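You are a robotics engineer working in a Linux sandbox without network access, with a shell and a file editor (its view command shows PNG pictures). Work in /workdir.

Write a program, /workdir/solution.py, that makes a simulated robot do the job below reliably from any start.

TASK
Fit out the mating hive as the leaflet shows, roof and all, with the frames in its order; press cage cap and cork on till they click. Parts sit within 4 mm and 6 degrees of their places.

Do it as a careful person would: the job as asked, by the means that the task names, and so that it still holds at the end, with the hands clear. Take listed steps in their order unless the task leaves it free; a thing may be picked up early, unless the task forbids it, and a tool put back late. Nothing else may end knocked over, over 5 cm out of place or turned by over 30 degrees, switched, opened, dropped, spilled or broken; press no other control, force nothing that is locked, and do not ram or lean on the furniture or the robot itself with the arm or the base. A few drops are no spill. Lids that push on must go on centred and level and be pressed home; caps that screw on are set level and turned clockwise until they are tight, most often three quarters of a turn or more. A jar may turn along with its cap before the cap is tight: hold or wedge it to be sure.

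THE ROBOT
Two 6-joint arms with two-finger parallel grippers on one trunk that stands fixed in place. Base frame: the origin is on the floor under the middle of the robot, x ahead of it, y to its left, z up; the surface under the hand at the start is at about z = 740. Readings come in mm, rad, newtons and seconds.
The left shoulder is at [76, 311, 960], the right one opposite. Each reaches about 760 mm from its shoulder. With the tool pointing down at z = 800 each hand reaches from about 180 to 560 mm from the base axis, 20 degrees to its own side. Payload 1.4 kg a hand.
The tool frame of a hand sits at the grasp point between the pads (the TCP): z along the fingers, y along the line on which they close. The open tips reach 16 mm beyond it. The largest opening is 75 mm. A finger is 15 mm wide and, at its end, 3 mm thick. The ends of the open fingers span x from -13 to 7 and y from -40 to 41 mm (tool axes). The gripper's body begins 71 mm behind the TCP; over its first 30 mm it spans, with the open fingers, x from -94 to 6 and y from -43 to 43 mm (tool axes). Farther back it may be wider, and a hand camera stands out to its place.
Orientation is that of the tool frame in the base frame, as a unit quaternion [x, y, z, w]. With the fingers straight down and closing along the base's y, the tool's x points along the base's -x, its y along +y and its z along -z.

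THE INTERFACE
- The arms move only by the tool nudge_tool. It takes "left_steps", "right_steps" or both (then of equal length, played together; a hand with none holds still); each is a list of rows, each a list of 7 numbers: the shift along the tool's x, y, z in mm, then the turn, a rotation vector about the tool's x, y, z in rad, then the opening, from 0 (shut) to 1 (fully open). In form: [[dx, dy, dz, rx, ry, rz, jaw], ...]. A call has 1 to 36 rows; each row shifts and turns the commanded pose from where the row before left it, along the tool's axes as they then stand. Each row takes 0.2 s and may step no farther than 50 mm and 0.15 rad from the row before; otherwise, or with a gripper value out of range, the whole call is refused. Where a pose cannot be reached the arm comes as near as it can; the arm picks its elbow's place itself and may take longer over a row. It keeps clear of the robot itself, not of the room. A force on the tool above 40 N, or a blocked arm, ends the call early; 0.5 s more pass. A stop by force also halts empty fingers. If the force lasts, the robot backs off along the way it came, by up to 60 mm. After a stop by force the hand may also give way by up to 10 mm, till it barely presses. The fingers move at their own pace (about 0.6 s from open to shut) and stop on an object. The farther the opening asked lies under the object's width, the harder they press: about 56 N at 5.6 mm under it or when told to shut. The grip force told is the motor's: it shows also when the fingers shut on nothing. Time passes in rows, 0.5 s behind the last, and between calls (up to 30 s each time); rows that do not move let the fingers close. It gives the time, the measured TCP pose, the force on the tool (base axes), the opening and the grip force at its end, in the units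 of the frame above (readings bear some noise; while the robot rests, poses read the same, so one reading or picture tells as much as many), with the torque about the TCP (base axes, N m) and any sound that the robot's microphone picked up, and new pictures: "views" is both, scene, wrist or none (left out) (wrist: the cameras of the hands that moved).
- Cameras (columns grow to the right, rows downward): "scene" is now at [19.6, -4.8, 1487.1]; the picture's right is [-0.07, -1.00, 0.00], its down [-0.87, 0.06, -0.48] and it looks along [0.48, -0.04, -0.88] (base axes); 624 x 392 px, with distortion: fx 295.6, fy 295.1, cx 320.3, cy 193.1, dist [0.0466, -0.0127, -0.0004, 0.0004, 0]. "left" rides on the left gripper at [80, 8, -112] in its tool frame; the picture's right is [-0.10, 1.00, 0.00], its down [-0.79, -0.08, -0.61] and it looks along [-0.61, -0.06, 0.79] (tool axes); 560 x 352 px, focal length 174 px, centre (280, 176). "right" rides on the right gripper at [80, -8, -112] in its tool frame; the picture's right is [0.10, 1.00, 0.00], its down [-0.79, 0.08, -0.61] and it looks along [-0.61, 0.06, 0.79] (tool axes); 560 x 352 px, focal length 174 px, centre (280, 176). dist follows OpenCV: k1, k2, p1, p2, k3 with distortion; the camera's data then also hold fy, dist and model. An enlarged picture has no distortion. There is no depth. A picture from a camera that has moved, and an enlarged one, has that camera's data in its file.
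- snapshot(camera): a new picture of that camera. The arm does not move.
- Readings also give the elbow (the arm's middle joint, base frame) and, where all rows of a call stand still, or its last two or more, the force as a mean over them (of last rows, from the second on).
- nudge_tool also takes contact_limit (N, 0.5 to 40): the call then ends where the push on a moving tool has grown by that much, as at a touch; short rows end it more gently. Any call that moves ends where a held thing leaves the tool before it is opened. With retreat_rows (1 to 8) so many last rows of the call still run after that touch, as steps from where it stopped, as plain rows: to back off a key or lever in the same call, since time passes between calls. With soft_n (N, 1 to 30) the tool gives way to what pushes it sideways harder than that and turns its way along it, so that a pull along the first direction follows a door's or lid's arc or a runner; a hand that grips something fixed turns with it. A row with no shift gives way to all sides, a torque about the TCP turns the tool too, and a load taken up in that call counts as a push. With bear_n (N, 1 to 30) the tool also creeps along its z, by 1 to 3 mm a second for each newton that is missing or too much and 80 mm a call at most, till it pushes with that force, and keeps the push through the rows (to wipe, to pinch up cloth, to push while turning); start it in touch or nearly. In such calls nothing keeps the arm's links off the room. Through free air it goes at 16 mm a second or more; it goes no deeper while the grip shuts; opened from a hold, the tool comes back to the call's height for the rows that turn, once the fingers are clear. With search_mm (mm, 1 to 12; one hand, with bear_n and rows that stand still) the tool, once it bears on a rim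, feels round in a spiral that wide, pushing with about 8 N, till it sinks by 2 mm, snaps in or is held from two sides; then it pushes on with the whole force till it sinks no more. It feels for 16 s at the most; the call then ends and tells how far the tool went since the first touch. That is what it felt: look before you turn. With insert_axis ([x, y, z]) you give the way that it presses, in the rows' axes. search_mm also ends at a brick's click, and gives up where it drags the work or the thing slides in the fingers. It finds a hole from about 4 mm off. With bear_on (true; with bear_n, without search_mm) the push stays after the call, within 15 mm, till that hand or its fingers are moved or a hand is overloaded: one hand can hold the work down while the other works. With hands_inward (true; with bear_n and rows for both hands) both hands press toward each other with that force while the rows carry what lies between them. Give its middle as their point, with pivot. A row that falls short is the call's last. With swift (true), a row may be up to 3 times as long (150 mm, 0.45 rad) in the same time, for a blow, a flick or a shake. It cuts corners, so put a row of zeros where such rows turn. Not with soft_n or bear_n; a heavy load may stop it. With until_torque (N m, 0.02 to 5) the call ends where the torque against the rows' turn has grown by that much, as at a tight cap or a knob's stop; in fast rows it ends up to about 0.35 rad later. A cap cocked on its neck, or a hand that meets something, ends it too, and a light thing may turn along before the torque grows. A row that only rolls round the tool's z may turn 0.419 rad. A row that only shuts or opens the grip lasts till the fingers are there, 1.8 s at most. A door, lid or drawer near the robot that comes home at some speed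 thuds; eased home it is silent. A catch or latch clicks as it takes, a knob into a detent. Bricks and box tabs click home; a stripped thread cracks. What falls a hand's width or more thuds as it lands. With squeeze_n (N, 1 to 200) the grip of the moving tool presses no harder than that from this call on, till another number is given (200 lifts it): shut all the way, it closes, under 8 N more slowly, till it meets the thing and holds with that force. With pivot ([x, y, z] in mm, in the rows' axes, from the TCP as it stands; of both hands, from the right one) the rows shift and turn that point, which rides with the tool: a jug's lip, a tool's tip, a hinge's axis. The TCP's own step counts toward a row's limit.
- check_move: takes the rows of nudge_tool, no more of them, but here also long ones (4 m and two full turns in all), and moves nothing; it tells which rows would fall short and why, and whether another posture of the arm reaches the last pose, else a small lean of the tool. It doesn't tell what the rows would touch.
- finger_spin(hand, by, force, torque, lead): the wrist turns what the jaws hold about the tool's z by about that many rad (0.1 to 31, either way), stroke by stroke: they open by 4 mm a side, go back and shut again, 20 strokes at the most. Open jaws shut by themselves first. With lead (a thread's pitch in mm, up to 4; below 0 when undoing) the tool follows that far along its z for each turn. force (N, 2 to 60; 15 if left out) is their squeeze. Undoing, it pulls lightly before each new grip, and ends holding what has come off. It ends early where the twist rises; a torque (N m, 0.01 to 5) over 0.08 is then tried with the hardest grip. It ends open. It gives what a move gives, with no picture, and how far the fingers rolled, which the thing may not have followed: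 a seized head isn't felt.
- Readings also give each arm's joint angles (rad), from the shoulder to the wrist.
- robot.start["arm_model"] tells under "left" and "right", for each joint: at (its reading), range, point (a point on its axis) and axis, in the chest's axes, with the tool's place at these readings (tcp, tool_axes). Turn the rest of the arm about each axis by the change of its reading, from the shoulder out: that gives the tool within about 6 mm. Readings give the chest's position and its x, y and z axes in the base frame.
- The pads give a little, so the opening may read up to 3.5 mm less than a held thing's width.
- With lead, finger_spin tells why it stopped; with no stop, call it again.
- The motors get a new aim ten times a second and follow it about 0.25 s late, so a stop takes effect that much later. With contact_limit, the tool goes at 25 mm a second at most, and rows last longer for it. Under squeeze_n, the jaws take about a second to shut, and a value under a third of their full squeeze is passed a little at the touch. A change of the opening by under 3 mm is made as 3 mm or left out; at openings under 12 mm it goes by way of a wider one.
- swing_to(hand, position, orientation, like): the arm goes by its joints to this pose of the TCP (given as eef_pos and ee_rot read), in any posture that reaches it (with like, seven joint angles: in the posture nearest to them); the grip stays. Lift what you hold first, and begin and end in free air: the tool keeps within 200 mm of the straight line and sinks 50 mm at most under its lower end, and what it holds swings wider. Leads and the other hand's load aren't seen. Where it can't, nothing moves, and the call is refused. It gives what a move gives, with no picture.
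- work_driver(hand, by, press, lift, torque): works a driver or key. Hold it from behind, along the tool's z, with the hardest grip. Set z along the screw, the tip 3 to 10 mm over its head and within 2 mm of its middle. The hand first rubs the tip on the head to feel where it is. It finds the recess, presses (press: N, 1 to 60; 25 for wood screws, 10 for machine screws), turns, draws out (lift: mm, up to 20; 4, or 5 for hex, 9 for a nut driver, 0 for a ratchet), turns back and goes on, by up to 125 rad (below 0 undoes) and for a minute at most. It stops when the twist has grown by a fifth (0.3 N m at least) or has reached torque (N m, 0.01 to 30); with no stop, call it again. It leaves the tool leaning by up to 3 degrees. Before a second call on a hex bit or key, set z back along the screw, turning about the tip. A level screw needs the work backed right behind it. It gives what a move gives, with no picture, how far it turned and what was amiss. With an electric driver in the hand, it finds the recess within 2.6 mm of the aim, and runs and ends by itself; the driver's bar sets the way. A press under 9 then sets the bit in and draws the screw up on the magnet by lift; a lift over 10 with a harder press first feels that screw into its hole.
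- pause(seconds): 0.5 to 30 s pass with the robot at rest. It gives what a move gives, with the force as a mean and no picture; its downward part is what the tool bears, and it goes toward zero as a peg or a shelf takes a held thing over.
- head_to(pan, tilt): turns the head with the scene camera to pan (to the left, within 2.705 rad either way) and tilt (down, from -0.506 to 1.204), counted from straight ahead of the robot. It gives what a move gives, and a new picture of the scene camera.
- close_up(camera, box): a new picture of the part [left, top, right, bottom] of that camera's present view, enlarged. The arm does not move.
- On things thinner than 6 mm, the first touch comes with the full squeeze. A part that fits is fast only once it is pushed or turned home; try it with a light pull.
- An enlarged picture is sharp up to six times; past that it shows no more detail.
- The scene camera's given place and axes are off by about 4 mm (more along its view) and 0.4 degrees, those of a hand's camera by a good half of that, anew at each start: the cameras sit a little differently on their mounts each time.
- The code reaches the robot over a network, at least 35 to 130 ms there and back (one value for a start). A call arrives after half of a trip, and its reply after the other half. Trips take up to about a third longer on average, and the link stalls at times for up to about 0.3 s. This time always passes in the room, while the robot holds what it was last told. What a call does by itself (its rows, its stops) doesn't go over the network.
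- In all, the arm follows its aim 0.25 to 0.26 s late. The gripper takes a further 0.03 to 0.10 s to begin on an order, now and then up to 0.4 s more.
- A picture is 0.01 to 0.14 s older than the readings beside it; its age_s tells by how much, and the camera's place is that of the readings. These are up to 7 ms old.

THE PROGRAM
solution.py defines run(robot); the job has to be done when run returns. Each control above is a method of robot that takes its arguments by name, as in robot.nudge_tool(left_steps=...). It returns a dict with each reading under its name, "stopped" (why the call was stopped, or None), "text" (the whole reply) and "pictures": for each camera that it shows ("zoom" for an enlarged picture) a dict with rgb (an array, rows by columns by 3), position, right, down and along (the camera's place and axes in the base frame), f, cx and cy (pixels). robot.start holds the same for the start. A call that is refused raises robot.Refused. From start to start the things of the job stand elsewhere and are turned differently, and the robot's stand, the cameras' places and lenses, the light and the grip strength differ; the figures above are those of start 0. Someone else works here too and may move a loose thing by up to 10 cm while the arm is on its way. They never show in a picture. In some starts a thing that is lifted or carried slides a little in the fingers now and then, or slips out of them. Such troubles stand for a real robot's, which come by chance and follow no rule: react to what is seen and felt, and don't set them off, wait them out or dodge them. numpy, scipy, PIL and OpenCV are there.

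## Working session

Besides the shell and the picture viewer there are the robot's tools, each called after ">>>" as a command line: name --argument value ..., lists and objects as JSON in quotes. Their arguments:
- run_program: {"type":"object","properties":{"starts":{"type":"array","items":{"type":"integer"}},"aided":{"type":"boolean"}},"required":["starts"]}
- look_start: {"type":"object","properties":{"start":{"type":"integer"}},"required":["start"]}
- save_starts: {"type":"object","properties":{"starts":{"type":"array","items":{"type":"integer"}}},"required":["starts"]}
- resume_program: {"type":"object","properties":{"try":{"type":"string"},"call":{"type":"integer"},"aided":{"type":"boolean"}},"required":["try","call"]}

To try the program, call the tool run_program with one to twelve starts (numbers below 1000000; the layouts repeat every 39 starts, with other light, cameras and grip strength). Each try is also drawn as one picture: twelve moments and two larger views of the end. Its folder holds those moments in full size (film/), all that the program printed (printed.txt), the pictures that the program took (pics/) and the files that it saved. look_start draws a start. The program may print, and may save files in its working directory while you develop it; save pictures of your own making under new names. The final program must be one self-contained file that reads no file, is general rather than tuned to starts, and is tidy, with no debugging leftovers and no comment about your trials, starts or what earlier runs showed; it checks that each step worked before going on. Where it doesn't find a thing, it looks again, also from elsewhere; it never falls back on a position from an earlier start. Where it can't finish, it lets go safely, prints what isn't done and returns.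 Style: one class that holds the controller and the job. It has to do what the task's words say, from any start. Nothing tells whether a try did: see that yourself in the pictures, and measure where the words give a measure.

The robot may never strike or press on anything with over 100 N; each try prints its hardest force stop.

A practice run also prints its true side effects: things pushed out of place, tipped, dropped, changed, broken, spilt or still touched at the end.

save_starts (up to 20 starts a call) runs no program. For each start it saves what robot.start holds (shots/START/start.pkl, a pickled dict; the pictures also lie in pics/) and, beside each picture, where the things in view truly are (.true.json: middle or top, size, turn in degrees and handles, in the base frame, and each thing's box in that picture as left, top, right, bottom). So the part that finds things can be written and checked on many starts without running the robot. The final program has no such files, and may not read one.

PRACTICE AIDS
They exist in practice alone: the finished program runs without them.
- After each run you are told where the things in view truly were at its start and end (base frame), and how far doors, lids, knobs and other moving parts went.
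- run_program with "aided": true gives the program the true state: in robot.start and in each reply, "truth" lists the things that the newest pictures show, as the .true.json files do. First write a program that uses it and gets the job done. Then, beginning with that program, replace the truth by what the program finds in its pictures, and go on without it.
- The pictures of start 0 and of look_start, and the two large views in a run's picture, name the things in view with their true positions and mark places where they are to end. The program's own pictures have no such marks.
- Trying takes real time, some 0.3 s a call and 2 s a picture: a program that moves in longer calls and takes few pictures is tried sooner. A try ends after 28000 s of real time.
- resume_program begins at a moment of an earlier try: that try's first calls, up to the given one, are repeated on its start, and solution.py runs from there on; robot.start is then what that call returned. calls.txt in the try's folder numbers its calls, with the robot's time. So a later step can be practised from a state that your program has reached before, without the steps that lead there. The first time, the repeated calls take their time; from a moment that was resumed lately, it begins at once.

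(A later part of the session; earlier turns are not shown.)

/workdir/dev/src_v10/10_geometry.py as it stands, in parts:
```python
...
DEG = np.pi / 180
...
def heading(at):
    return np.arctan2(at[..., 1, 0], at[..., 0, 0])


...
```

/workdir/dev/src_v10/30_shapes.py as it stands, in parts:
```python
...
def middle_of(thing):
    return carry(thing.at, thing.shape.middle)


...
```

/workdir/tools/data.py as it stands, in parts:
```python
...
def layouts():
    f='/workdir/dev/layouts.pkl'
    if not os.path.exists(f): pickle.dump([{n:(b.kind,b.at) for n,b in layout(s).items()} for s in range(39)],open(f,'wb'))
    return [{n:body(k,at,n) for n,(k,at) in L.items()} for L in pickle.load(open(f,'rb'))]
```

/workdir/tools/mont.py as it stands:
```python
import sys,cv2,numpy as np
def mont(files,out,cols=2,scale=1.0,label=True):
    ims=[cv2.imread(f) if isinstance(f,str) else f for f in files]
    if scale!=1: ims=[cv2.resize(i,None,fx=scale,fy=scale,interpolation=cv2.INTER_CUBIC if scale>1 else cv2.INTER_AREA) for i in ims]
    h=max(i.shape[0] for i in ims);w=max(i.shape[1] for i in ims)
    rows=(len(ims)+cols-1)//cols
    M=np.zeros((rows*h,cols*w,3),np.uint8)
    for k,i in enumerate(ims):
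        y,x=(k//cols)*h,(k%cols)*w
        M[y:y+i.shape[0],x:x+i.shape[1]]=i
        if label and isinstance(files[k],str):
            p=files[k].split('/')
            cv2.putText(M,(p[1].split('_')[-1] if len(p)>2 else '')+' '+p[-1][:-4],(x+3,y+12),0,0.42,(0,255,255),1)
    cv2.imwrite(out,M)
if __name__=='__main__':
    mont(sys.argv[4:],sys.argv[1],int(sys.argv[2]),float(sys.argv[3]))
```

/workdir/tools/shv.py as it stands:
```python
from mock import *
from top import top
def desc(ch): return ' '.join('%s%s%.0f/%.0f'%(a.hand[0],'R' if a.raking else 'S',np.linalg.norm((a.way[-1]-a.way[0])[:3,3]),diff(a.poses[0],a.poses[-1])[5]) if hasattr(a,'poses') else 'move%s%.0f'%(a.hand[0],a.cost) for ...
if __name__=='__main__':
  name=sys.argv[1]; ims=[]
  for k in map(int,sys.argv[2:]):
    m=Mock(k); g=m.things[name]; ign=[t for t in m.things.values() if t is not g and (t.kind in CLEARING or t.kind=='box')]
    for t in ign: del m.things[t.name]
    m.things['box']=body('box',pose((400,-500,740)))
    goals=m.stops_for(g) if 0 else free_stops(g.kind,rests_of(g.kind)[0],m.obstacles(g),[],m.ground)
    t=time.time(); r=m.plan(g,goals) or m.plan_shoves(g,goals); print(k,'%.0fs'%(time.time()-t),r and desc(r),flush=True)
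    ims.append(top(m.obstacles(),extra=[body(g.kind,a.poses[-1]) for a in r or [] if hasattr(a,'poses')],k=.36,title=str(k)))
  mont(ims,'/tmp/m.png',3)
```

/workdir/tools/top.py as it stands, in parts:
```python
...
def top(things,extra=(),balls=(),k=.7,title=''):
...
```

```bash
cd /workdir && cat dev/hooks.py tools/ev.sh tools/lg.sh; cat tools/mock.py; ls runs | tail -20
```

```text
import pickle, time, traceback, json
np.set_printoptions(precision=1,suppress=True,linewidth=200)
KIND={'hive box':'box','mouse guard':'guard','frame feeder':'feeder','feeder float':'float','queen cage':'cage','cage cap':'cap','feed cork':'cork','hive roof':'roof','frame rack':'rack'}
def dd(A,B): return np.r_[B[:3,3]-A[:3,3],turn_of(B@inverse(A))/DEG]
def V(v,p=1): return '['+' '.join(('%.*f'%(p,x)).replace('-0.0','0').replace('.0','') if p else '%d'%round(x) for x in v)+']'
class Dev(HiveFitter):
    def __init__(s,robot):
        s.f=open('log.txt','w'); s.log=[]; s.t=0; s.n=0; s.truth=[]; s.t0=time.time(); s.looks=[]; s.np=0; s.alltruth={}
        super().__init__(robot)
    def say(s,*a): print('%d|%.0f'%(s.n,s.t),*a,file=s.f,flush=True)
    def state(s):
        return dict(things={n:(t.kind,t.at,t.base) for n,t in s.things.items()},ground=s.ground,lost=dict(s.lost),clicked=set(s.clicked),head=s.head and Record(**{**vars(s.head),'image':None}),
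            arms={h:{**vars(a),'held':a.held and a.held.name,'lens':None,'origin':a.origin} for h,a in s.arms.items()},n=s.n,t=s.t)
    def restore(s,S):
        s.things={n:Record(**{**vars(body(k,at,n)),'base':b}) for n,(k,at,b) in S['things'].items()}; s.ground,s.clicked,s.head,s.n,s.lost=S['ground'],S['clicked'],S['head'],S['n'],S.get('lost',{})
        for h,a in S['arms'].items(): vars(s.arms[h]).update({**a,'lens':s.arms[h].lens,'held':a['held'] and s.things[a['held']]})
    def order(s,control,**k):
        s.n+=1
        try: r=super().order(control,**k)
        except RuntimeError: s.n-=1; raise
        s.t=r.get('time_s',s.t); s.reply=r
        extra=[l for l in r.get('text','').split('\n') if l and not l.startswith(('time_s','left_','right_','chest','head pan','left joints','right joints','stops so far'))]
        if r.get('stopped') or (extra and control not in('snapshot','close_up','head_to')): s.say('   !',control,r.get('stopped'),extra)
        if r.get('truth') is not None and r.get('pictures'):
            s.truth=[t for t in s.truth or [] if k.get('camera')=='scene' and all(t['name']!=u['name'] for u in r['truth'])]*(s.log[-1][1] in('snapshot','close_up') if s.log else 0)+r['truth']
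            for t in s.truth: s.alltruth[t['name']+(str(np.round(np.array(t['centre'])/15)) if t['name']=='brood frame' else '')]=t
        s.log.append((s.n,control,{h:(a.aim,a.q,a.opening,a.held and a.held.name,a.sag,a.slack,r.get(h+'_contact_force'),r.get(h+'_ft_torque')) for h,a in s.arms.items()},s.t))
        return r
    def force(s,arm): return V(s.reply.get(arm.hand+'_contact_force',[0]),0)
    def true_rel(s,thing,truth=None):
        "estimate minus truth of a thing's middle, relative to the box where it is seen"
        def T(th):
            c=[t for t in truth or s.truth or [] if KIND.get(t['name'],t['name'])==th.kind]
            return min(c,key=lambda t:np.linalg.norm(t['centre']-middle_of(th))) if c else None
        t=T(thing)
        if not t: return ''
        e=middle_of(thing)-t['centre']; b=s.things.get('box'); tb=b and T(b); out='err'+V(e); tilt=np.arccos(thing.at[2,2].clip(-1,1))/DEG
        if t['tilt'] or tilt>2: out+=' tilt %s/%.0f'%(t['tilt'],tilt)
        if tb and thing is not b:
            eb=middle_of(b)-tb['centre']; loc=(np.array(t['centre'])-tb['centre'])@spin(Z,tb['yaw']*DEG)[:3,:3]+b.shape.middle-thing.shape.middle
            if np.linalg.norm(loc[:2])<150: out='rel'+V((e-eb)@b.at[:3,:3])+out[out.index(']')+1:]+' TRUE%s y%.0f'%(V(loc),wrap((t['yaw']-tb['yaw'])*DEG)/DEG)
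        return out
    def interpret(s,views,carrier=None,unsure=None,loose=False,guesses=(),depth=2.5):
        pre=s.state(); r=super().interpret(views,carrier,unsure,loose,guesses,depth)
        s.looks.append(dict(n=s.n,hand=carrier and carrier.hand,pre=pre,post=s.state(),unsure=unsure and unsure.name,loose=loose,guesses=guesses,views=[Record(**{**vars(v),'image':None}) for v in r.views],truth=s.truth))
        if not carrier: s.say('  head %.2f %s %.2f %s'%(support(r),unsure.name[:5],support(r,unsure),s.true_rel(unsure)))
        return r
    def look(s,arm,focus=None,with_head=False,**k):
        e0=tool_of(arm); g0=arm.grip if arm.held else None; s.truth=[]
        r=super().look(arm,focus,with_head,**k); ch=[t for t in [arm.held,k.get('unsure')] if t]
        s.say('  look',arm.hand[0],V(dd(e0,tool_of(arm))[:3]),'' if g0 is None else 'grip'+V(dd(pose(),inverse(arm.grip)@g0),0),'%.2f'%support(r),'st%.2f'%s.stereo(arm,tool_of(arm)) if with_head and arm.held else '',' ; '.join('%s %.2f %s'%(t.name[:5],support(r,t),s.true_rel(t)) for t in ch))
        return r
    def settle(s,arm,goal,point,weights,within,tries=5):
        m0=correction(arm,goal,point,weights).miss; n=s.n; super().settle(arm,goal,point,weights,within,tries)
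        if s.n>n: s.say('  settle %.1f>%.1f/%d'%(m0,correction(arm,goal,point,weights).miss,s.n-n))
    def pinch(s,thing,move):
        s.say('PINCH',thing.name,move.hand,'cost %.1f'%move.cost,'open',V(move.openings,0),'tool',V(move.tool[:3,3],0),'z',V((thing.at@move.tool)[:3,2]*10,0),'at',V(middle_of(thing),0))
        try: return super().pinch(thing,move)
        finally: s.say('  opening',s.arms[move.hand].opening)
    def feed(s,arm,at,point,lag=5.5):
        ok=super().feed(arm,at,point,lag); s.say('  feed','%.1f'%ok,V(dd(at,arm.held.at)),s.force(arm)); return ok
    def press(s,arm,force,till):
        a=tool_of(arm); super().press(arm,force,till); s.say('  press',V(dd(a,tool_of(arm))),s.force(arm),s.heard)
    def click_home(s,arm,part): s.say('  click_home',clicked(s.heard)); super().click_home(arm,part)
    def show(s,arm,near,base): s.say('  show'); super().show(arm,near,base)
    def edge_away(s,arm): r=super().edge_away(arm); s.say('  ! edge_away',r); return r
    def drag(s,thing,route): s.say('DRAG',thing.name,V(dd(route[0],route[-1]),0)); super().drag(thing,route)
    def shove(s,thing,st): s.say('SHOVE',thing.name,st.hand,'rake'*int(st.raking),V(middle_of(body(thing.kind,st.poses[-1]))-middle_of(thing),0),V(dd(thing.at,st.poses[-1])[5:],0)); a=thing.at; m=middle_of(thing); super().shove(thing,st); s.say('  shoved',V(middle_of(thing)-m,0),V(dd(a,thing.at)[5:],0))
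    def move_to_stop(s,thing,m): s.say('STOP',thing.name,V(m.join[0,:3,3],0)); super().move_to_stop(thing,m)
    def refind(s,thing,views,reach): a=thing.at; c=super().refind(thing,views,reach); s.say('  refind',thing.name,'%.2f'%c,V(dd(a,thing.at),0),s.true_rel(thing)); return c
    def inspect(s,part,arm=None):
        ok=super().inspect(part,arm); sh,tu=off_seat(part.kind,s.things[part.name].at,s.things[part.base].at@part.seat); s.say('RESULT',part.name,ok,V(sh),V(tu/DEG)); return ok
    def seek(s,names,views,least,*a):
        had=set(s.things); d=super().seek(names,views,least,*a); T=list(s.alltruth.values())
        new=[t for n,t in s.things.items() if n not in had]
        if new or d: s.say('  seek',' ; '.join('%s%s %.2f %s'%('?'*any(t is o for o in d),t.name[:9],credit(t.proof),s.true_rel(t,T)) for t in new+d))
        return d
    def survey(s):
        s.say('SURVEY'); first=not s.head; ok=super().survey()
        if first: s.leaf()
        return ok
    def leaf(s):
        if 'leaflet' in s.things:
            p=s.order('close_up',camera='scene',box=box_around(s.head,corners_of(s.things['leaflet']),2,6))['pictures']['zoom']; cv2.imwrite('leaf.png',p['rgb'][...,::-1])
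    def persist(s,action):
        def logged():
            pickle.dump(s.state(),open('state%d.pkl'%s.n,'wb'))
            try: return action()
            except RuntimeError as e: s.say('TROUBLE',e); raise
        return super().persist(logged)
    def close(s):
        pickle.dump(dict(log=s.log,looks=s.looks),open('data.pkl','wb')); pickle.dump(s.alltruth,open('alltruth.pkl','wb')); s.say('real %.0f cpu %.0f'%(time.time()-s.t0,time.process_time()))
def main(robot,job):
    d=Dev(robot)
    try: job(d)
    except Exception: d.say(traceback.format_exc()); print('CRASH',traceback.format_exc()[-300:])
    finally: d.close()
#!/bin/bash
# main events only
awk -F'|' -v a=${2:-0} -v b=${3:-99999} '$1+0>=a && $1+0<=b' runs/$1/log.txt | grep -E "TROUBLE|RESULT|DRAG|SHOVE|shoved|STOP|  ! |Error|real|refind" | sed -E 's/ +/ /g; s/; the commanded pose is now the measured one//g' | cut -c1-${W:-130}
#!/bin/bash
# lg.sh run from to : condensed log between call numbers
awk -F'|' -v a=${2:-0} -v b=${3:-99999} '$1+0>=a && $1+0<=b' runs/$1/log.txt | grep -v "  seek" | sed -E 's/ ; box [0-9.]+ err.*//; s/ +/ /g; s/the commanded pose is now the measured one//g' | cut -c1-${W:-150}
"planning-only run of the whole job with ideal arms"
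from data import *
import traceback
START=pickle.load(open('/workdir/shots/0/start.pkl','rb'))
GROUNDS=pickle.load(open('/workdir/dev/grounds.pkl','rb'))
HEAD=pickle.load(open(sorted(glob.glob('/workdir/runs/027_start7/state*.pkl'),key=len)[-1],'rb'))['head']
def where(): return '<'.join('%s:%d'%(f.name,f.lineno) for f in traceback.extract_stack()[-3:-5:-1])
class Fake: start=START
class Mock(HiveFitter):
    def __init__(s,k,verbose=False):
        W=layouts()[k]
        super().__init__(Fake); s.things=W; s.ground=GROUNDS[k]; s.head=HEAD
        for a in s.arms.values(): a.q=a.aim=solve(a.hand,PARKING[a.hand])[0]; a.parked=True
        s.ev=[]; s.k=k; s.v=verbose; s.rows=0; s.nl=0; s.width=0; s.target=None
    def say(s,t):
        s.ev.append(t)
        if s.v: print('  ',t,flush=True)
    def survey(s): return True
    def forget(s,t): pass
    def relax(s,arm): pass
    def drive(s,arm,path,speed,loads=None):
        P=paced(arm.hand,np.r_[[arm.q],path],speed); s.rows+=len(P)+4; T=forward(arm.hand,P)
        balls=np.concatenate([carry_balls(T,hand_balls(arm.hand,arm.opening)),arm_balls(arm.hand,P)[:,3:]],1)
        for o in s.obstacles(arm.held,s.target):
            g=gaps(balls,[o]).min()
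            if g<-.5: s.say('HIT(%s %.0f %s)'%(o.name,g,where()))
        if over_table(balls).min()<-2: s.say('HIT(table %.0f %s)'%(over_table(balls).min(),where()))
        arm.q=arm.aim=P[-1]; arm.parked=False; arm.opening=arm.jaw if arm.jaw else arm.opening
        s.follow(arm,arm.grip)
    def settle(s,arm,goal,point,weights,within,tries=5):
        q,r=solve(arm.hand,goal)
        if r<0: s.say('UNREACH')
        arm.q=q; s.rows+=10
        if arm.held: arm.held.at=tool_of(arm)@arm.grip
    def set_jaws(s,arm,o): arm.jaw=min(o,75); arm.opening=arm.jaw or s.width-1; s.rows+=5
    def press(s,*a): s.heard='snap'; s.rows+=20
    def look(s,arm,*a,**k): s.nl+=1; return Record(borne={n:(1,100) for n in s.things},views=[])
    def pinch(s,thing,move): s.width=move.width; s.target=thing; return super().pinch(thing,move)
    def drag(s,thing,route): s.say('drag(%s)'%thing.name[:5]); super().drag(thing,route)
    def shove(s,thing,st): s.say('%s(%s,%s%.0f,%.0f)'%('rake' if st.raking else 'shove',thing.name[:5],st.hand[0],np.linalg.norm((st.way[-1]-st.way[0])[:3,3]),diff(thing.at,st.poses[-1])[5])); super().shove(thing,st)
    def sweep(s,arm,thing,st,way):
        s.target=thing
        if not arm.held: arm.opening=0
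        else: s.say('sweep(%s %s)'%(arm.hand[0],(arm.grip@inverse(RAKE_GRIP))[2,2].round(2)))
        super().sweep(arm,thing,st,way)
    def move_to_stop(s,thing,m): s.say('stop(%s,%s%.0f)'%(thing.name[:5],m.hand[0],m.cost)); super().move_to_stop(thing,m)
    def insert(s,arm,part,way,gates,engaged):
        s.say('%s:%s%.0f'%(part.name[:3],arm.hand[0],arm.origin.cost)); super().insert(arm,part,way,gates,engaged); s.eng=engaged
    def show(s,arm,near,base):
        super().show(arm,near,base)
        if s.v: print('      show %.2f -> %.2f'%(s.stereo(arm,near),s.stereo(arm,tool_of(arm))))
    def slide(s,th,b,staying):
        if s.v: print('     slide',th.name,[t.name for t in staying],th.at[:2,3].round(),'->',b.route[-1][:2,3].round(),round(heading(b.route[-1])/DEG),len(b.route),[t.name for t in b.blockers],flush=True)
        return super().slide(th,b,staying)
    def edge_away(s,arm): s.say('EDGE'); return super().edge_away(arm)
    def look_over(s,parts): return True
    def unblock(s,thing,goals,moves,staying):
        t=time.time(); n=len(s.ev); r=super().unblock(thing,goals,moves,staying)
        if moves and r: s.ev.insert(n,'<%s%.0f>'%(thing.name[:3],price(moves)))
        return r
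    def feed(s,arm,at,point,lag=0): s.glide(arm,[at@inverse(arm.grip)],5); return 0
    def inspect(s,part,arm=None):
        th=s.things[part.name]; seat=s.things[part.base].at@part.seat
        if part.name!='guard' or s.eng:
            c=seat@likenesses(part.kind); th.at=c[np.linalg.norm(turn_of(c@inverse(th.at)),axis=1).argmin()]
        return s.sits_right(part)
    def persist(s,action):
        for _ in range(40):
            try:
                if action(): return True
            except RuntimeError as e: s.say('FAIL(%s)'%e); raise StopIteration
        s.say('FAIL(loop)')
def failed(k):
    m=Mock(k,True)
    for n,(kind,at,base) in pickle.load(open('/tmp/f/%d.pkl'%k,'rb')).items(): m.things[n].at,m.things[n].base=at,base
    return m
def fromrun(run,n,v=True):
    m=Mock(0,v); fs=sorted(glob.glob('/workdir/runs/%s/state*.pkl'%run),key=lambda f:int(f.split('state')[-1][:-4]))
    f=[f for f in fs if int(f.split('state')[-1][:-4])<=n][-1]; S=pickle.load(open(f,'rb'))
    m.things={n:Record(**{**vars(body(k,at,n)),'base':b}) for n,(k,at,b) in S['things'].items()}; m.ground=S['ground']; m.clicked=S['clicked']
    return m
if __name__=='__main__':
    import io,contextlib
    for k in map(int,sys.argv[1:]):
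        t=time.time(); m=Mock(k,not os.environ.get('QUIET'))
        try:
            with contextlib.redirect_stdout(sys.stdout if m.v else io.StringIO()): m.run()
        except StopIteration: pass
        except Exception: m.say(traceback.format_exc())
        if any('FAIL' in e for e in m.ev):
            from top import top
            os.makedirs('/tmp/f',exist_ok=True); pickle.dump({n:(t.kind,t.at,t.base) for n,t in m.things.items()},open('/tmp/f/%d.pkl'%k,'wb'))
            cv2.imwrite('/tmp/f/%d.png'%k,top(m.things.values(),k=.42,title='%d %s'%(k,m.ev[-1][:60])))
        print(k,'%.0fs sim%.0f looks%d'%(time.time()-t,m.rows*.2,m.nl),' '.join(m.ev),flush=True)
032_start78
032_start81
032_start82
032_start83
032_start87
032_start91
032_start94
032_start99
033_start23
033_start26
033_start33
033_start35
034_start118
034_start121
034_start122
034_start123
034_start124
034_start126
034_start132
034_start133
```

```bash
cd /workdir && W=140 tools/ev.sh 034_start122 | grep -v "RESULT.*True" | head -50; echo; W=140 tools/ev.sh 034_start133 | grep -v "RESULT.*True" | head -40
```

```text
19|54 STOP cage [430 440 740]
48|129 SHOVE guard left [10 -19 0] [-26]
57|157 shoved [1 -21 0] [-15]
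57|157 SHOVE guard left [5 -23 0] [-31]
66|187 shoved [-3 -15 0] [-21]
66|187 SHOVE guard left rake [-3 85 0] [98]
88|234 refind guard 0.63 [-25 -14 0 0 0 -29] err[-0.7 -1.4 1.4] tilt 60/60
103|260 shoved [-12 43 0] [44]
103|260 DRAG rack [-20 -20 0 0 0 0]
121|314 SHOVE guard left [-15 37 0] [39]
130|340 shoved [-17 43 0] [28]
130|340 SHOVE guard left [6 -49 0] [45]
139|364 refind guard 0.46 [0 0 0 0 0 0] err[-13.5 -1.6 1.4] tilt 60/60
139|364 shoved [6 -48 0] [38]
139|364 STOP feeder [350 -300 740]
163|413 DRAG box [-120 -20 0 0 0 132]
184|464 DRAG box [-40 0 0 0 0 24]
200|498 STOP float [370 460 740]
226|550 STOP landing board [530 400 740]
258|596 STOP landing board [530 400 740]
330|712 STOP guard [517 525 744]
745|1222 STOP crown board [390 -440 740]
922|1464 ! nudge_tool None ['heard: snap']
964|1515 ! nudge_tool None ['heard: snap']
975|1531 RESULT crown board False [-3.5 -1.1 0] [0 0 0.3]
1003|1560 SHOVE roof right [43 -8 0] [26]
1013|1609 shoved [59 -3 0] [19]
1013|1609 SHOVE roof right [-2 -52 0] [11]
1027|1632 refind roof 0.33 [0 0 0 0 0 0] err[-7.6 -0.8 0]
1027|1632 shoved [2 -43 0] [5]
1027|1632 SHOVE roof right [4 -63 0] [13]
1039|1653 refind roof 0.36 [0 0 0 0 0 0] err[-9.3 -4.9 0]
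1039|1653 shoved [20 -65 0] [4]
1039|1653 TROUBLE no hand can bring the roof to its place
1054|1680 TROUBLE no hand can bring the roof to its place
1069|1723 TROUBLE no hand can bring the roof to its place
1090|1822 TROUBLE no hand can bring the roof to its place
1111|1928 TROUBLE no hand can bring the roof to its place
1129|2001 TROUBLE no hand can bring the roof to its place
1147|2052 TROUBLE no hand can bring the roof to its place
1165|2127 TROUBLE no hand can bring the roof to its place
1170|2167 real 3081 cpu 771

38|213 DRAG rack [-20 -20 0 0 0 0]
55|283 DRAG rack [-20 20 0 0 0 0]
70|331 DRAG rack [20 100 0 0 0 0]
89|383 STOP feeder [690 340 740]
118|445 STOP guard [721 440 744]
149|499 SHOVE landing board left rake [-51 32 0] [57]
191|578 shoved [-67 34 0] [34]
191|578 SHOVE landing board left rake [-69 -44 0] [19]
215|625 refind landing board 0.51 [0 0 0 0 0 0] err[-5 -4.1 0]
230|648 shoved [-59 -48 0] [5]
230|648 SHOVE landing board right rake [-13 -11 0] [23]
257|693 refind landing board 0.37 [0 0 0 0 0 0] err[-3 -1.5 0]
273|717 shoved [-10 -14 0] [20]
273|717 STOP float [590 -320 740]
304|793 DRAG box [-60 0 0 0 0 -36]
322|828 DRAG box [-20 0 0 0 0 12]
337|851 STOP landing board [510 440 740]
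368|907 DRAG rack [20 -100 0 0 0 0]
386|935 STOP landing board [490 380 740]
472|1058 RESULT landing board False [0.6 -4.5 0.1] [0 0 0.9]
869|1479 refind honey frame 0.26 [0 0 0 0 0 0] err[-1.3 -3.7 0]
1086|1721 STOP cap [690 -280 740]
1092|1759 refind cap 0.60 [0 0 0 0 0 0] err[-6.1 -5.2 0]
1096|1762 refind cap 0.55 [0 0 0 0 0 0] err[-6.1 -5.2 0]
1157|1832 TROUBLE no hand can bring the cage to its place
1172|1853 TROUBLE no hand can bring the cage to its place
1187|1888 TROUBLE no hand can bring the cage to its place
1202|1908 TROUBLE no hand can bring the cage to its place
1217|1928 TROUBLE no hand can bring the cage to its place
1232|1949 TROUBLE no hand can bring the cage to its place
1247|1970 TROUBLE no hand can bring the cage to its place
1262|1992 TROUBLE no hand can bring the cage to its place
1267|2004 real 3267 cpu 777
```

```bash
cd /workdir && cat tools/top.py tools/far.py; grep -n "" runs/034_start123/log.txt | head -60 | cut -c1-220
```

```text
from data import *
def top(things,extra=(),balls=(),k=.7,title=''):
    im=np.full((int(760*k),int(1400*k),3),235,np.uint8); P=lambda p:np.c_[(700-p[:,1])*k,(860-p[:,0])*k].round().astype(np.int32)
    col={'yellow':(60,190,210),'wood':(130,180,210),'ply':(150,190,215),'oak':(90,130,170),'dark':(50,60,80),'green':(60,140,40),'white':(255,255,255),'red':(30,30,220),'steel':(150,150,150),'zinc':(160,150,140),'paper':(250,250,250),'lemon':(0,240,240),'orange':(0,130,250),'brown':(30,60,100),'cork':(120,160,200),'comb':(30,80,120),'table':(200,200,255),'black':(0,0,0)}
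    names=list(COLOURS); items=[(carry(t.at,p.corners),col[names[p.paint]]) for t in [*things,*extra] for p in t.shape.pieces]
    for c,co in sorted(items,key=lambda e:e[0][:,2].max()):
        h=cv2.convexHull(P(c)); cv2.fillConvexPoly(im,h,co); cv2.polylines(im,[h],True,(0,0,0),1)
    for b in np.reshape(balls,(-1,4)): cv2.circle(im,tuple(map(int,P(b[None])[0])),max(1,int(b[3]*k)),(255,0,0),1)
    for h in HANDS:
        for r in (520,690): cv2.circle(im,tuple(map(int,P(shoulder(h)[None])[0])),int(r*k),(180,180,180),1)
    cv2.putText(im,title,(5,15),0,.5,(0,0,0)); return im
from shv import *
for a in sys.argv[1:]:
  name,ks=a.split(':')
  for k in map(int,ks.split(',')):
    m=Mock(k); g=m.things[name]; ign=[t for t in m.things.values() if t is not g and (t.kind in CLEARING or t.kind=='box')]
    for t in ign: del m.things[t.name]
    m.things['box']=body('box',pose((300,-100 if name=='roof' else -500*np.sign(g.at[1,3]),740)))
    m.things['float']=body('float',pose((100,700,740)))
    goals=free_stops(g.kind,rests_of(g.kind)[0],m.obstacles(g),[],m.ground)
    t=time.time(); r=m.plan(g,goals) or m.plan_shoves(g,goals); print(name,k,middle_of(g).round(),'%.0fs'%(time.time()-t),r and desc(r),flush=True)
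1:0|0 SURVEY
2:9|7   seek box 0.50 err[6.9 1.2 0.5]
3:9|7   seek roof 0.56 err[9.6 -1.1 0]
4:9|7   seek crown boa 0.65 err[7.1 -1.3 0]
5:9|7   seek leaflet 0.47 
6:9|7   seek foundatio 0.62 err[5.2 4.1 0]
7:9|7   seek honey fra 0.60 err[5.6 3.3 0]
8:9|7   seek brood fra 0.62 err[4.7 3.8 0]
9:9|7   seek second br 0.59 err[5 3.2 0]
10:9|7   seek ?rack 0.22 
11:9|7   seek parts blo 0.72 
12:9|7   seek guard 0.71 err[-0.3 4 1.3] tilt 60/60 ; cage 0.60 err[-0.6 3.7 0.5] ; float 0.57 err[-2.4 3.2 0] ; cork 0.56 err[0.4 1.4 0] ; landing b 0.52 err[-0.1 4.1 0] ; ?cap 0.08 
13:11|36   look l [0.1 3 3.1]  0.58  
14:12|36   look l [0.6 -0.2 -0.1]  0.59  
15:13|36   seek rack 0.36 err[0.6 4.7 0]
16:13|36   seek feeder 0.71 err[0.7 4.5 0]
17:13|36   seek ?cap 0.12 
18:16|57   look r [-1.8 -1 0.6]  0.67  
19:17|57   look r [0.6 -0.2 -0.2]  0.67  
20:18|57   seek ?cap 0.10 
21:20|66   look r [0.3 1.2 0.3]  0.65  
22:21|66   seek ?cap 0.22 
23:23|88   look r [1 -1.2 3.1]  0.66  
24:24|88   seek ?cap 0.11 
25:26|110   look r [2.7 0.7 -0.8]  0.61  
26:27|110   seek ?cap 0.19 
27:29|122   look r [0.9 -0.2 0.3]  0.55  
28:30|122   seek ?cap 0.27 
29:32|139   look r [0.8 2.4 -0.8]  0.60  
30:33|139   seek ?cap 0.29 
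31:35|151   look r [-1 -2.5 -1.9]  0.65  
32:36|151   seek ?cap 0.22 
33:38|163   look r [0.4 1.1 1]  0.59  
34:39|163 TROUBLE nothing is seen of the cap
35:44|170 SURVEY
36:51|170   seek ?cap 0.15 
37:53|180   look l [-0.2 1.7 1.3]  0.58  
38:54|180   seek ?cap 0.25 
39:57|194   look r [-1.6 -1.7 2.1]  0.64  
40:58|194   seek ?cap 0.30 
41:60|208   look r [-1 -0.1 -1.2]  0.67  
42:61|208   seek ?cap 0.28 
43:63|223   look r [0 0.6 1]  0.65  
44:64|223   seek ?cap 0.25 
45:66|240   look r [0.2 -1.7 1]  0.62  
46:67|240   seek ?cap 0.28 
47:69|251   look r [1 1.4 0.8]  0.66  
48:70|251   seek ?cap 0.31 
49:72|267   look r [0.1 0.2 0.5]  0.65  
50:73|267   seek ?cap 0.26 
51:75|277   look r [-1.4 -1.9 -1]  0.64  
52:76|277   seek ?cap 0.25 
53:78|285   look r [0.5 1 0.3]  0.69  
54:84|292 SURVEY
55:91|292   seek ?cap 0.24 
56:93|300   look r [0.1 -0.6 2.4]  0.57  
57:94|300   seek ?cap 0.14 
58:97|315   look l [-0.5 -0.5 0.4]  0.60  
59:98|315   seek ?cap 0.26 
60:101|328   look r [-0.4 0.3 0.9]  0.66  
```

```bash
cd /workdir && grep -E "seek|SURVEY|TROUBLE" runs/034_start123/log.txt | sed -n 40,80p | cut -c1-200; cd tools; cat data.py | head -60; python3 - <<'E'
from data import *
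W=layouts()[6]
for n,t in W.items(): print(n,middle_of(t).round(),round(heading(t.at)/DEG))
from top import top
cv2.imwrite('/tmp/m.png',top(W.values(),k=.7))
E
```

```text
108|354   seek ?cap 0.29 
111|368   seek ?cap 0.19 
114|384   seek ?cap 0.22 
117|395   seek ?cap 0.13 
125|411 SURVEY
132|411   seek ?cap 0.17 
135|420   seek ?cap 0.17 
138|429   seek ?cap 0.25 
141|442   seek ?cap 0.23 
144|456   seek ?cap 0.21 
147|468   seek ?cap 0.16 
150|479   seek ?cap 0.22 
153|493   seek ?cap 0.19 
156|506   seek ?cap 0.21 
164|524 SURVEY
171|524   seek ?cap 0.20 
174|534   seek ?cap 0.15 
177|544   seek ?cap 0.17 
181|566   seek cap 0.46 rel[-0.1 -1.7 -0.5] TRUE[-27 110.6 0.5] y51
181|566 SURVEY
import sys; sys.path[:0]=['/workdir/dev','/workdir/tools']
import pickle,glob,json,time,os
import hive
from hive import *
from mont import mont
np.set_printoptions(precision=2,suppress=True,linewidth=170)
KIND={'hive box':'box','mouse guard':'guard','frame feeder':'feeder','feeder float':'float','queen cage':'cage','cage cap':'cap','feed cork':'cork','hive roof':'roof','frame rack':'rack'}
def true_body(t):
    k=KIND.get(t['name'],t['name'])
    if k not in SHAPES: return None
    S=SHAPES[k]; R=spin(Z,t['yaw']*DEG)@spin(X,t['tilt']*DEG if k=='guard' else 0)
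    at=pose(t['centre'])@R@pose(-S.middle)
    if k=='leaflet': return body(k,pose(np.r_[t['centre'][:2],740])@spin(Z,t['yaw']*DEG)@pose([0,-3.5,0],[-26.8*DEG,0,0]))
    if t['tilt']==0: at[2,3]=t['foot_top_z'][0]
    elif k=='guard' and t['tilt']==60: at[2,3]-=carry(at,S.hull)[:,2].min()-740
    return body(k,at)
def true_bodies(lists):
    out=[]
    for L in lists:
        for t in L or []:
            b=true_body(t)
            if b is None: continue
            if any(o.kind==b.kind and (b.kind!='brood frame' or np.linalg.norm(o.at[:3,3]-b.at[:3,3])<15) for o in out): continue
            if any(o.kind==b.kind for o in out): b.name+=' 2'
            out.append(b)
    return out
def shots_truth(s): return [json.load(open(f))['things'] for f in glob.glob(f'/workdir/shots/{s%39}/pics/*.true.json')]
def load_pic(f):
    p={k:(np.array(v) if isinstance(v,list) else v) for k,v in json.load(open(f[:-4]+'.json')).items()}; p['rgb']=cv2.imread(f)[...,::-1].copy(); return p
SETS={int(d.split('start')[1]):d for d in sorted(glob.glob('/workdir/runs/010_*')+glob.glob('/workdir/runs/013_*'))}
def load(s):
    d=SETS[s]; f=d+'/data.pkl'; D=pickle.load(open(f,'rb')) if os.path.exists(f) else dict(wrist=[],scene=dict(truth=[]))
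    D['mosaic']=stitch([load_pic(d+'/pics/%03d_zoom.png'%k) for k in range(4,10)])
    D['bodies']=true_bodies([D['scene']['truth']]+shots_truth(s)+[w[2]['truth'] for w in D['wrist']]+[D.get('leaf',{}).get('truth')])
    return D
def read(r,h):
    return pose(r[h+'_eef_pos'],Rotation.from_quat(r[h+'_ee_rot']).as_rotvec())
def diff(A,B): return np.r_[B[:3,3]-A[:3,3],turn_of(B@inverse(A))/DEG]
def draw(v,bodies,wanted=None,k=1,col=(255,255,0),crop=None):
    im=cv2.resize(v.image[...,::-1].clip(0,255).astype(np.uint8),None,fx=k,fy=k,interpolation=cv2.INTER_CUBIC)
    if not bodies: return im
    px=(outline(v,bodies,wanted or bodies,300).pixels+0.5)*k-0.5
    for u in px.round().astype(int): im[u[1]:u[1]+1,u[0]:u[0]+1]=col
    if crop and len(px):
        lo=np.maximum(px.min(0)-crop,0).astype(int); hi=(px.max(0)+crop).astype(int); im=im[lo[1]:hi[1],lo[0]:hi[0]]
    return im
FLAT=lambda b,s=3,a=1.5:freedoms(pose(b.at[:3,3]),[s,s,0,0,0,a*DEG])
def fitted_views(s,D=None):
    D=D or load(s); HF=pickle.load(open('/workdir/dev/headfit.pkl','rb')); WF=pickle.load(open('/workdir/dev/wristfit.pkl','rb'))
    B=[body(k,at,n) for k,n,at in HF[s][1]]; V=[view_of(D['mosaic'],HF[s][0])]; V[0].cam='scene'
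    for (h,T,r),w in zip(D['wrist'],WF[s] if s!=12 else []):
        V.append(view_of(r['pictures'][h],w[3],carry_balls(w[2],hand_balls(h,75))+[0,0,0,3])); V[-1].cam=h
    for v in V: v.table=balance(v,TABLE_TONE)
    return B,V
def rays_of(v,px): return unit(np.c_[(px-v.centre)/v.f,np.ones(len(px))])@v.at[:3,:3].T

def layout(s):
    B=true_bodies(shots_truth(s)) if s not in SETS else load(s)['bodies']
    W={b.name.replace('brood frame 2','second brood frame'):b for b in B}
    for n,b in W.items(): b.name=n
box [ 528. -114.  808.] -92
landing board [691. 130. 753.] 179
guard [739.   1. 746.] -24
foundation frame [506. 247. 797.] -97
brood frame [497. 168. 797.] -97
second brood frame [511. 287. 797.] -97
honey frame [501. 208. 797.] -97
feeder [490. 113. 797.] -97
float [367. -66. 782.] 10
crown board [ 436. -484.  755.] -93
cage [364. 136. 776.] 154
roof [ 655. -423.  773.] -85
cork [ 469. -290.  752.] -133
rack [500. 198. 787.] -97
cap [644. -91. 746.] 0
parts block [650. 260. 752.] -90
leaflet [ 990. -108.  819.] -90
```

View /tmp/m.png

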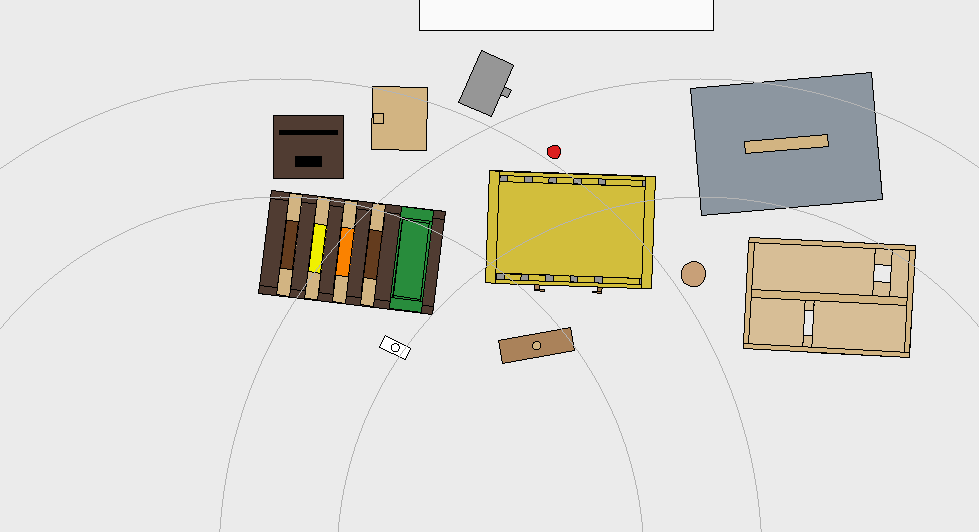

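```bash
cd /workdir && for r in 118 121 123 124 132; do echo == $r; W=120 tools/ev.sh 034_start$r | grep -E "landing|DRAG box|TROUBLE|real" | head -30; done
```

```text
== 118
38|237 DRAG box [-20 40 0 0 0 12]
84|378 DRAG box [-40 0 0 0 0 -12]
102|423 SHOVE landing board right rake [-28 -45 0] [-58]
131|471 SHOVE landing board right rake [-28 -45 0] [-58]
161|532 SHOVE landing board right rake [-28 -45 0] [-58]
176|561 TROUBLE the right arm doesn't reach
199|584 SHOVE landing board right rake [-28 -45 0] [-58]
199|584 TROUBLE the float can't be brought behind the landing board
206|584 SHOVE landing board right rake [-28 -45 0] [-58]
206|584 TROUBLE the float can't be brought behind the landing board
213|584 SHOVE landing board right rake [-28 -45 0] [-58]
213|584 TROUBLE the float can't be brought behind the landing board
220|584 SHOVE landing board right rake [-28 -45 0] [-58]
220|584 TROUBLE the float can't be brought behind the landing board
227|584 SHOVE landing board right rake [-28 -45 0] [-58]
227|584 TROUBLE the float can't be brought behind the landing board
234|584 SHOVE landing board right rake [-28 -45 0] [-58]
234|584 TROUBLE the float can't be brought behind the landing board
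241|584 SHOVE landing board right rake [-28 -45 0] [-58]
241|584 TROUBLE the float can't be brought behind the landing board
241|584 real 2112 cpu 681
== 121
23|82 SHOVE landing board left [30 -10 0] [-4]
33|161 refind landing board 0.48 [0 0 0 0 0 0] err[1.4 -0.3 0]
76|262 TROUBLE the cork is gone
184|461 DRAG box [-140 20 0 0 0 168]
204|511 DRAG box [-40 20 0 0 0 60]
261|621 RESULT landing board True [0.6 -0.8 0] [0 0 0.2]
973|1456 RESULT landing board True [0.8 -0.4 0] [0 0 0]
974|1456 real 2280 cpu 339
== 123
39|163 TROUBLE nothing is seen of the cap
243|716 DRAG box [-80 0 0 0 0 96]
260|785 SHOVE landing board left rake [-55 -31 0] [59]
288|848 refind landing board 0.54 [-27 4 0 0 0 -25] err[-1.1 4.2 0]
303|874 SHOVE landing board left rake [4 -27 0] [-29]
339|937 SHOVE landing board left rake [6 -52 0] [-1]
378|1005 STOP landing board [370 480 740]
552|1375 DRAG box [20 0 0 0 0 -132]
575|1432 STOP landing board [370 480 740]
655|1560 RESULT landing board False [0.8 -3.3 0.1] [0 0 0.1]
675|1590 RESULT landing board True [-0.4 0 0] [0 0 -0.2]
1392|2432 RESULT landing board True [0.1 -0.5 0] [0 0 -0.2]
1393|2432 real 3622 cpu 814
== 124
19|64 SHOVE landing board left [20 0 0] [15]
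33|121 refind landing board 0.50 [0 0 0 0 0 0] err[4.1 1.5 0]
33|121 SHOVE landing board left rake [-10 -5 0] [0]
170|404 DRAG box [-100 20 0 0 0 -120]
188|451 DRAG box [-40 0 0 0 0 -24]
203|478 STOP landing board [410 480 740]
283|609 RESULT landing board True [-0.7 -0.6 0] [0 0 0.2]
466|805 TROUBLE the foundation frame doesn't go in
1198|1693 RESULT landing board True [-0.5 -0.4 0] [0 0 -0.2]
1199|1693 real 2324 cpu 292
== 132
124|348 DRAG box [0 100 0 0 0 12]
128|360 TROUBLE the box isn't where it was
140|374 DRAG box [-60 100 0 0 0 0]
194|476 RESULT landing board True [0.2 0 0] [0 0 0.2]
883|1344 RESULT landing board True [-0.2 0 0] [0 0 -0.2]
884|1344 real 1984 cpu 258
```

```bash
cd /workdir && grep -l "landing board doesn't go in" runs/03[2-4]*/log.txt; for r in $(grep -l "landing board doesn't go in" runs/03[3-4]*/log.txt | head -2); do r=$(basename $(dirname $r)); echo == $r; W=120 tools/ev.sh $r | grep -E "landing|DRAG box|TROUBLE|real|  ! " | head -24; done
```

```text
runs/032_start87/log.txt
runs/034_start126/log.txt
== 034_start126
26|128 STOP landing board [550 320 740]
48|204 DRAG box [100 -80 0 0 0 -36]
96|309 DRAG box [-160 180 0 0 0 132]
114|362 STOP landing board [530 300 740]
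186|496 RESULT landing board True [-1.3 0 0] [0 0 0]
186|496 TROUBLE no hand can bring the guard to its place
207|584 DRAG box [20 -20 0 0 0 24]
231|651 RESULT landing board False [-1.7 -5.6 0.1] [0 -0.1 -2.6]
256|688 RESULT landing board True [0.2 0 0] [0 0 -0.1]
281|740 DRAG box [-20 -40 0 0 0 -12]
301|793 RESULT landing board False [-1.7 -5.7 0.1] [0 0 -1.8]
323|819 RESULT landing board True [-0.2 -1.7 0] [0 0 0]
323|819 DRAG box [20 -20 0 0 0 24]
343|872 RESULT landing board False [-1.9 -8.1 0.2] [0 -0.1 -3]
363|905 RESULT landing board True [1.4 0 0] [0 0 -0.3]
363|905 DRAG box [0 -80 0 0 0 168]
389|976 RESULT landing board False [2.7 -15.4 0.3] [0 0.1 4.2]
395|982 refind landing board 0.25 [0 0 0 0 0 0] rel[0.9 0.8 0.9] tilt 3/1 TRUE[1.3 -95.9 5.5] y4
498|1110 RESULT landing board True [0.2 0 0] [0 0 -0.1]
498|1110 DRAG box [0 60 0 0 0 -12]
524|1171 RESULT landing board False [1 -7.1 0.1] [0 0.1 2.7]
573|1238 RESULT landing board True [-0.3 0 0] [0 0 0]
573|1238 DRAG box [60 0 0 0 0 36]
597|1294 RESULT landing board False [0.6 -8.2 0.2] [0 0 1.8]
```

```bash
cd /workdir && W=150 tools/lg.sh 034_start126 389 500 | head -70; W=120 tools/ev.sh 034_start126 597 | grep -E "landing|DRAG box|TROUBLE|real|  ! " | head -24
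```

```text
389|976 look r [0.2 -0.2 0.7] 0.55 landi 0.55 rel[2 -0.3 0.9] tilt 3/1 TRUE[1.3 -95.9 5.5] y4
389|976 RESULT landing board False [2.7 -15.4 0.3] [0 0.1 4.2]
389|976 PINCH landing board right cost 3.8 open [40 40] tool [0 -30 32] z [0 0 -10] at [321 51 759]
391|981 look r [5.4 -0.5 -0.1] 0.57 landi 0.54 rel[0.8 0.8 0.9] tilt 3/1 TRUE[1.3 -95.9 5.5] y4
393|982 look r [-0.1 0.1 0.5] 0.51 landi 0.00 rel[0.9 0.8 0.9] tilt 3/1 TRUE[1.3 -95.9 5.5] y4
395|982 refind landing board 0.25 [0 0 0 0 0 0] rel[0.9 0.8 0.9] tilt 3/1 TRUE[1.3 -95.9 5.5] y4
396|985 settle 2.1>1.1/1
400|991 opening 13.0
409|1002 feed 5.9 [-2 5.8 -0.4 1.1 0.4 -0.1] [-4 5 5]
414|1009 settle 14.3>2.3/3
416|1009 look r [0.6 -2 -3.9] grip[0 2 -3 -1 0 1] 0.58 st0.13 landi 0.51 rel[2.3 0.2 3.2] tilt 11/11 TRUE[-1.7 -126.3 7.5] y3
421|1014 settle 2.7>3.8/5
423|1014 look r [0 0.2 0.7] grip[0 0 0 -1 0 0] 0.59 st0.13 landi 0.52 rel[3.1 -0.1 3.4] tilt 12/10 TRUE[-0.2 -124.7 8.5] y5
428|1020 settle 4.1>1.1/5
430|1020 look r [0.9 0 0.8] grip[0 0 1 2 0 0] 0.59 st0.17 landi 0.49 rel[2.5 0.2 2.5] tilt 13/13 TRUE[-2.9 -127 9.5] y5
431|1021 settle 2.9>0.7/1
436|1035 feed 38.7 [-12.4 36.9 0.6 1.2 0.1 0.3] [3 9 3]
440|1039 settle 14.5>1.1/2
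442|1039 look r [1.4 -2 -2.4] grip[0 -1 -1 -2 0 0] 0.59 st0.13 landi 0.53 rel[2.4 0.1 2.6] tilt 10/9 TRUE[-1.8 -123.2 6.5] y4
447|1045 settle 3.7>0.8/5
449|1045 look r [1.1 -1.5 0.4] grip[0 1 0 0 0 0] 0.58 st0.14 landi 0.49 rel[1.8 -0.2 2.2] tilt 12/12 TRUE[-0.4 -125.7 8.5] y5
459|1065 feed 5.7 [-1.8 5.6 2.8 1.5 0.7 0] [2 12 4]
463|1071 settle 14.0>2.4/2
465|1071 look r [0.5 -1.2 -2.1] grip[0 -1 0 -1 0 0] 0.60 st0.13 landi 0.51 rel[2.6 -0.2 1.8] tilt 11/11 TRUE[-1.4 -125.4 7.5] y5
470|1076 settle 4.0>1.6/5
472|1076 look r [0.8 0.5 0.6] grip[-1 0 0 0 0 0] 0.58 st0.14 landi 0.50 rel[2.5 -0.6 2.3] tilt 11/11 TRUE[-2.4 -125.1 10.5] y4
477|1082 settle 2.1>1.8/5
479|1082 look r [0.5 -0.4 0.4] grip[1 0 0 0 0 0] 0.58 st0.17 landi 0.51 rel[1.7 -0.3 1.4] tilt 12/12 TRUE[-0.7 -126.6 10.5] y4
484|1087 settle 1.9>1.5/5
492|1105 feed 4.2 [-1.9 3.9 0.3 0.5 0.9 0] [-2 -1 -2]
493|1106 press [2.6 -6.5 0.4 -0.8 0.4 -0.6] [0 9 -1] 
498|1110 look r [0.3 2.2 -1.3] 0.54 landi 0.47 rel[2.1 0.1 -0.1] tilt 2/1 TRUE[-1.3 -80.5 6.5] y0
498|1110 RESULT landing board True [0.2 0 0] [0 0 -0.1]
498|1110 DRAG box [0 60 0 0 0 -12]
498|1110 PINCH box left cost 2.5 open [40 40] tool [-112 0 121] z [1 -4 -9] at [352 -34 808]
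597|1294 RESULT landing board False [0.6 -8.2 0.2] [0 0 1.8]
601|1297 refind landing board 0.12 [0 0 0 0 0 0] rel[-0.6 -1 -0.1] tilt 2/1 TRUE[0.1 -88 6.5] y2
606|1302 refind landing board 0.14 [0 0 0 0 0 0] rel[-0.8 -1.2 -0.1] tilt 2/1 TRUE[0.1 -88 6.5] y2
624|1324 RESULT landing board True [-0.6 0 0] [0 0 -1.3]
624|1324 DRAG box [40 20 0 0 0 12]
646|1378 RESULT landing board True [0.8 -2.4 0] [0 0 -0.1]
646|1378 DRAG box [-140 60 0 0 0 -144]
668|1443 RESULT landing board False [0.2 -20.3 0.4] [0 -0.1 -5]
674|1448 refind landing board 0.00 [0 0 0 0 0 0] rel[0.5 0.5 0.9] tilt 3/1 TRUE[-3 -99.8 5.5] y-6
771|1581 TROUBLE the landing board doesn't go in
876|1718 TROUBLE the landing board doesn't go in
986|1857 TROUBLE the landing board doesn't go in
1091|1994 TROUBLE the landing board doesn't go in
1175|2092 TROUBLE the left arm was stopped in row 2 (left hand): the force on the tool passed its limit at 40 N (the rea
1294|2250 TROUBLE the landing board doesn't go in
1373|2354 RESULT landing board False [-2.2 -9.5 0.2] [0 0 -0.4]
1378|2367 refind landing board 0.00 [0 0 0 0 0 0] rel[-1.2 -1.5 -0.1] tilt 2/1 TRUE[-0.1 -88.7 6.5] y0
1382|2370 refind landing board 0.52 [62 92 0 0 0 -175] rel[94.2 -57.1 -0.1] tilt 2/1 TRUE[-0.1 -88.7 6.5] y0
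1382|2370 TROUBLE the landing board isn't where it was
1394|2382 TROUBLE no hand can bring the landing board to its place
1394|2382 real 3463 cpu 686
```

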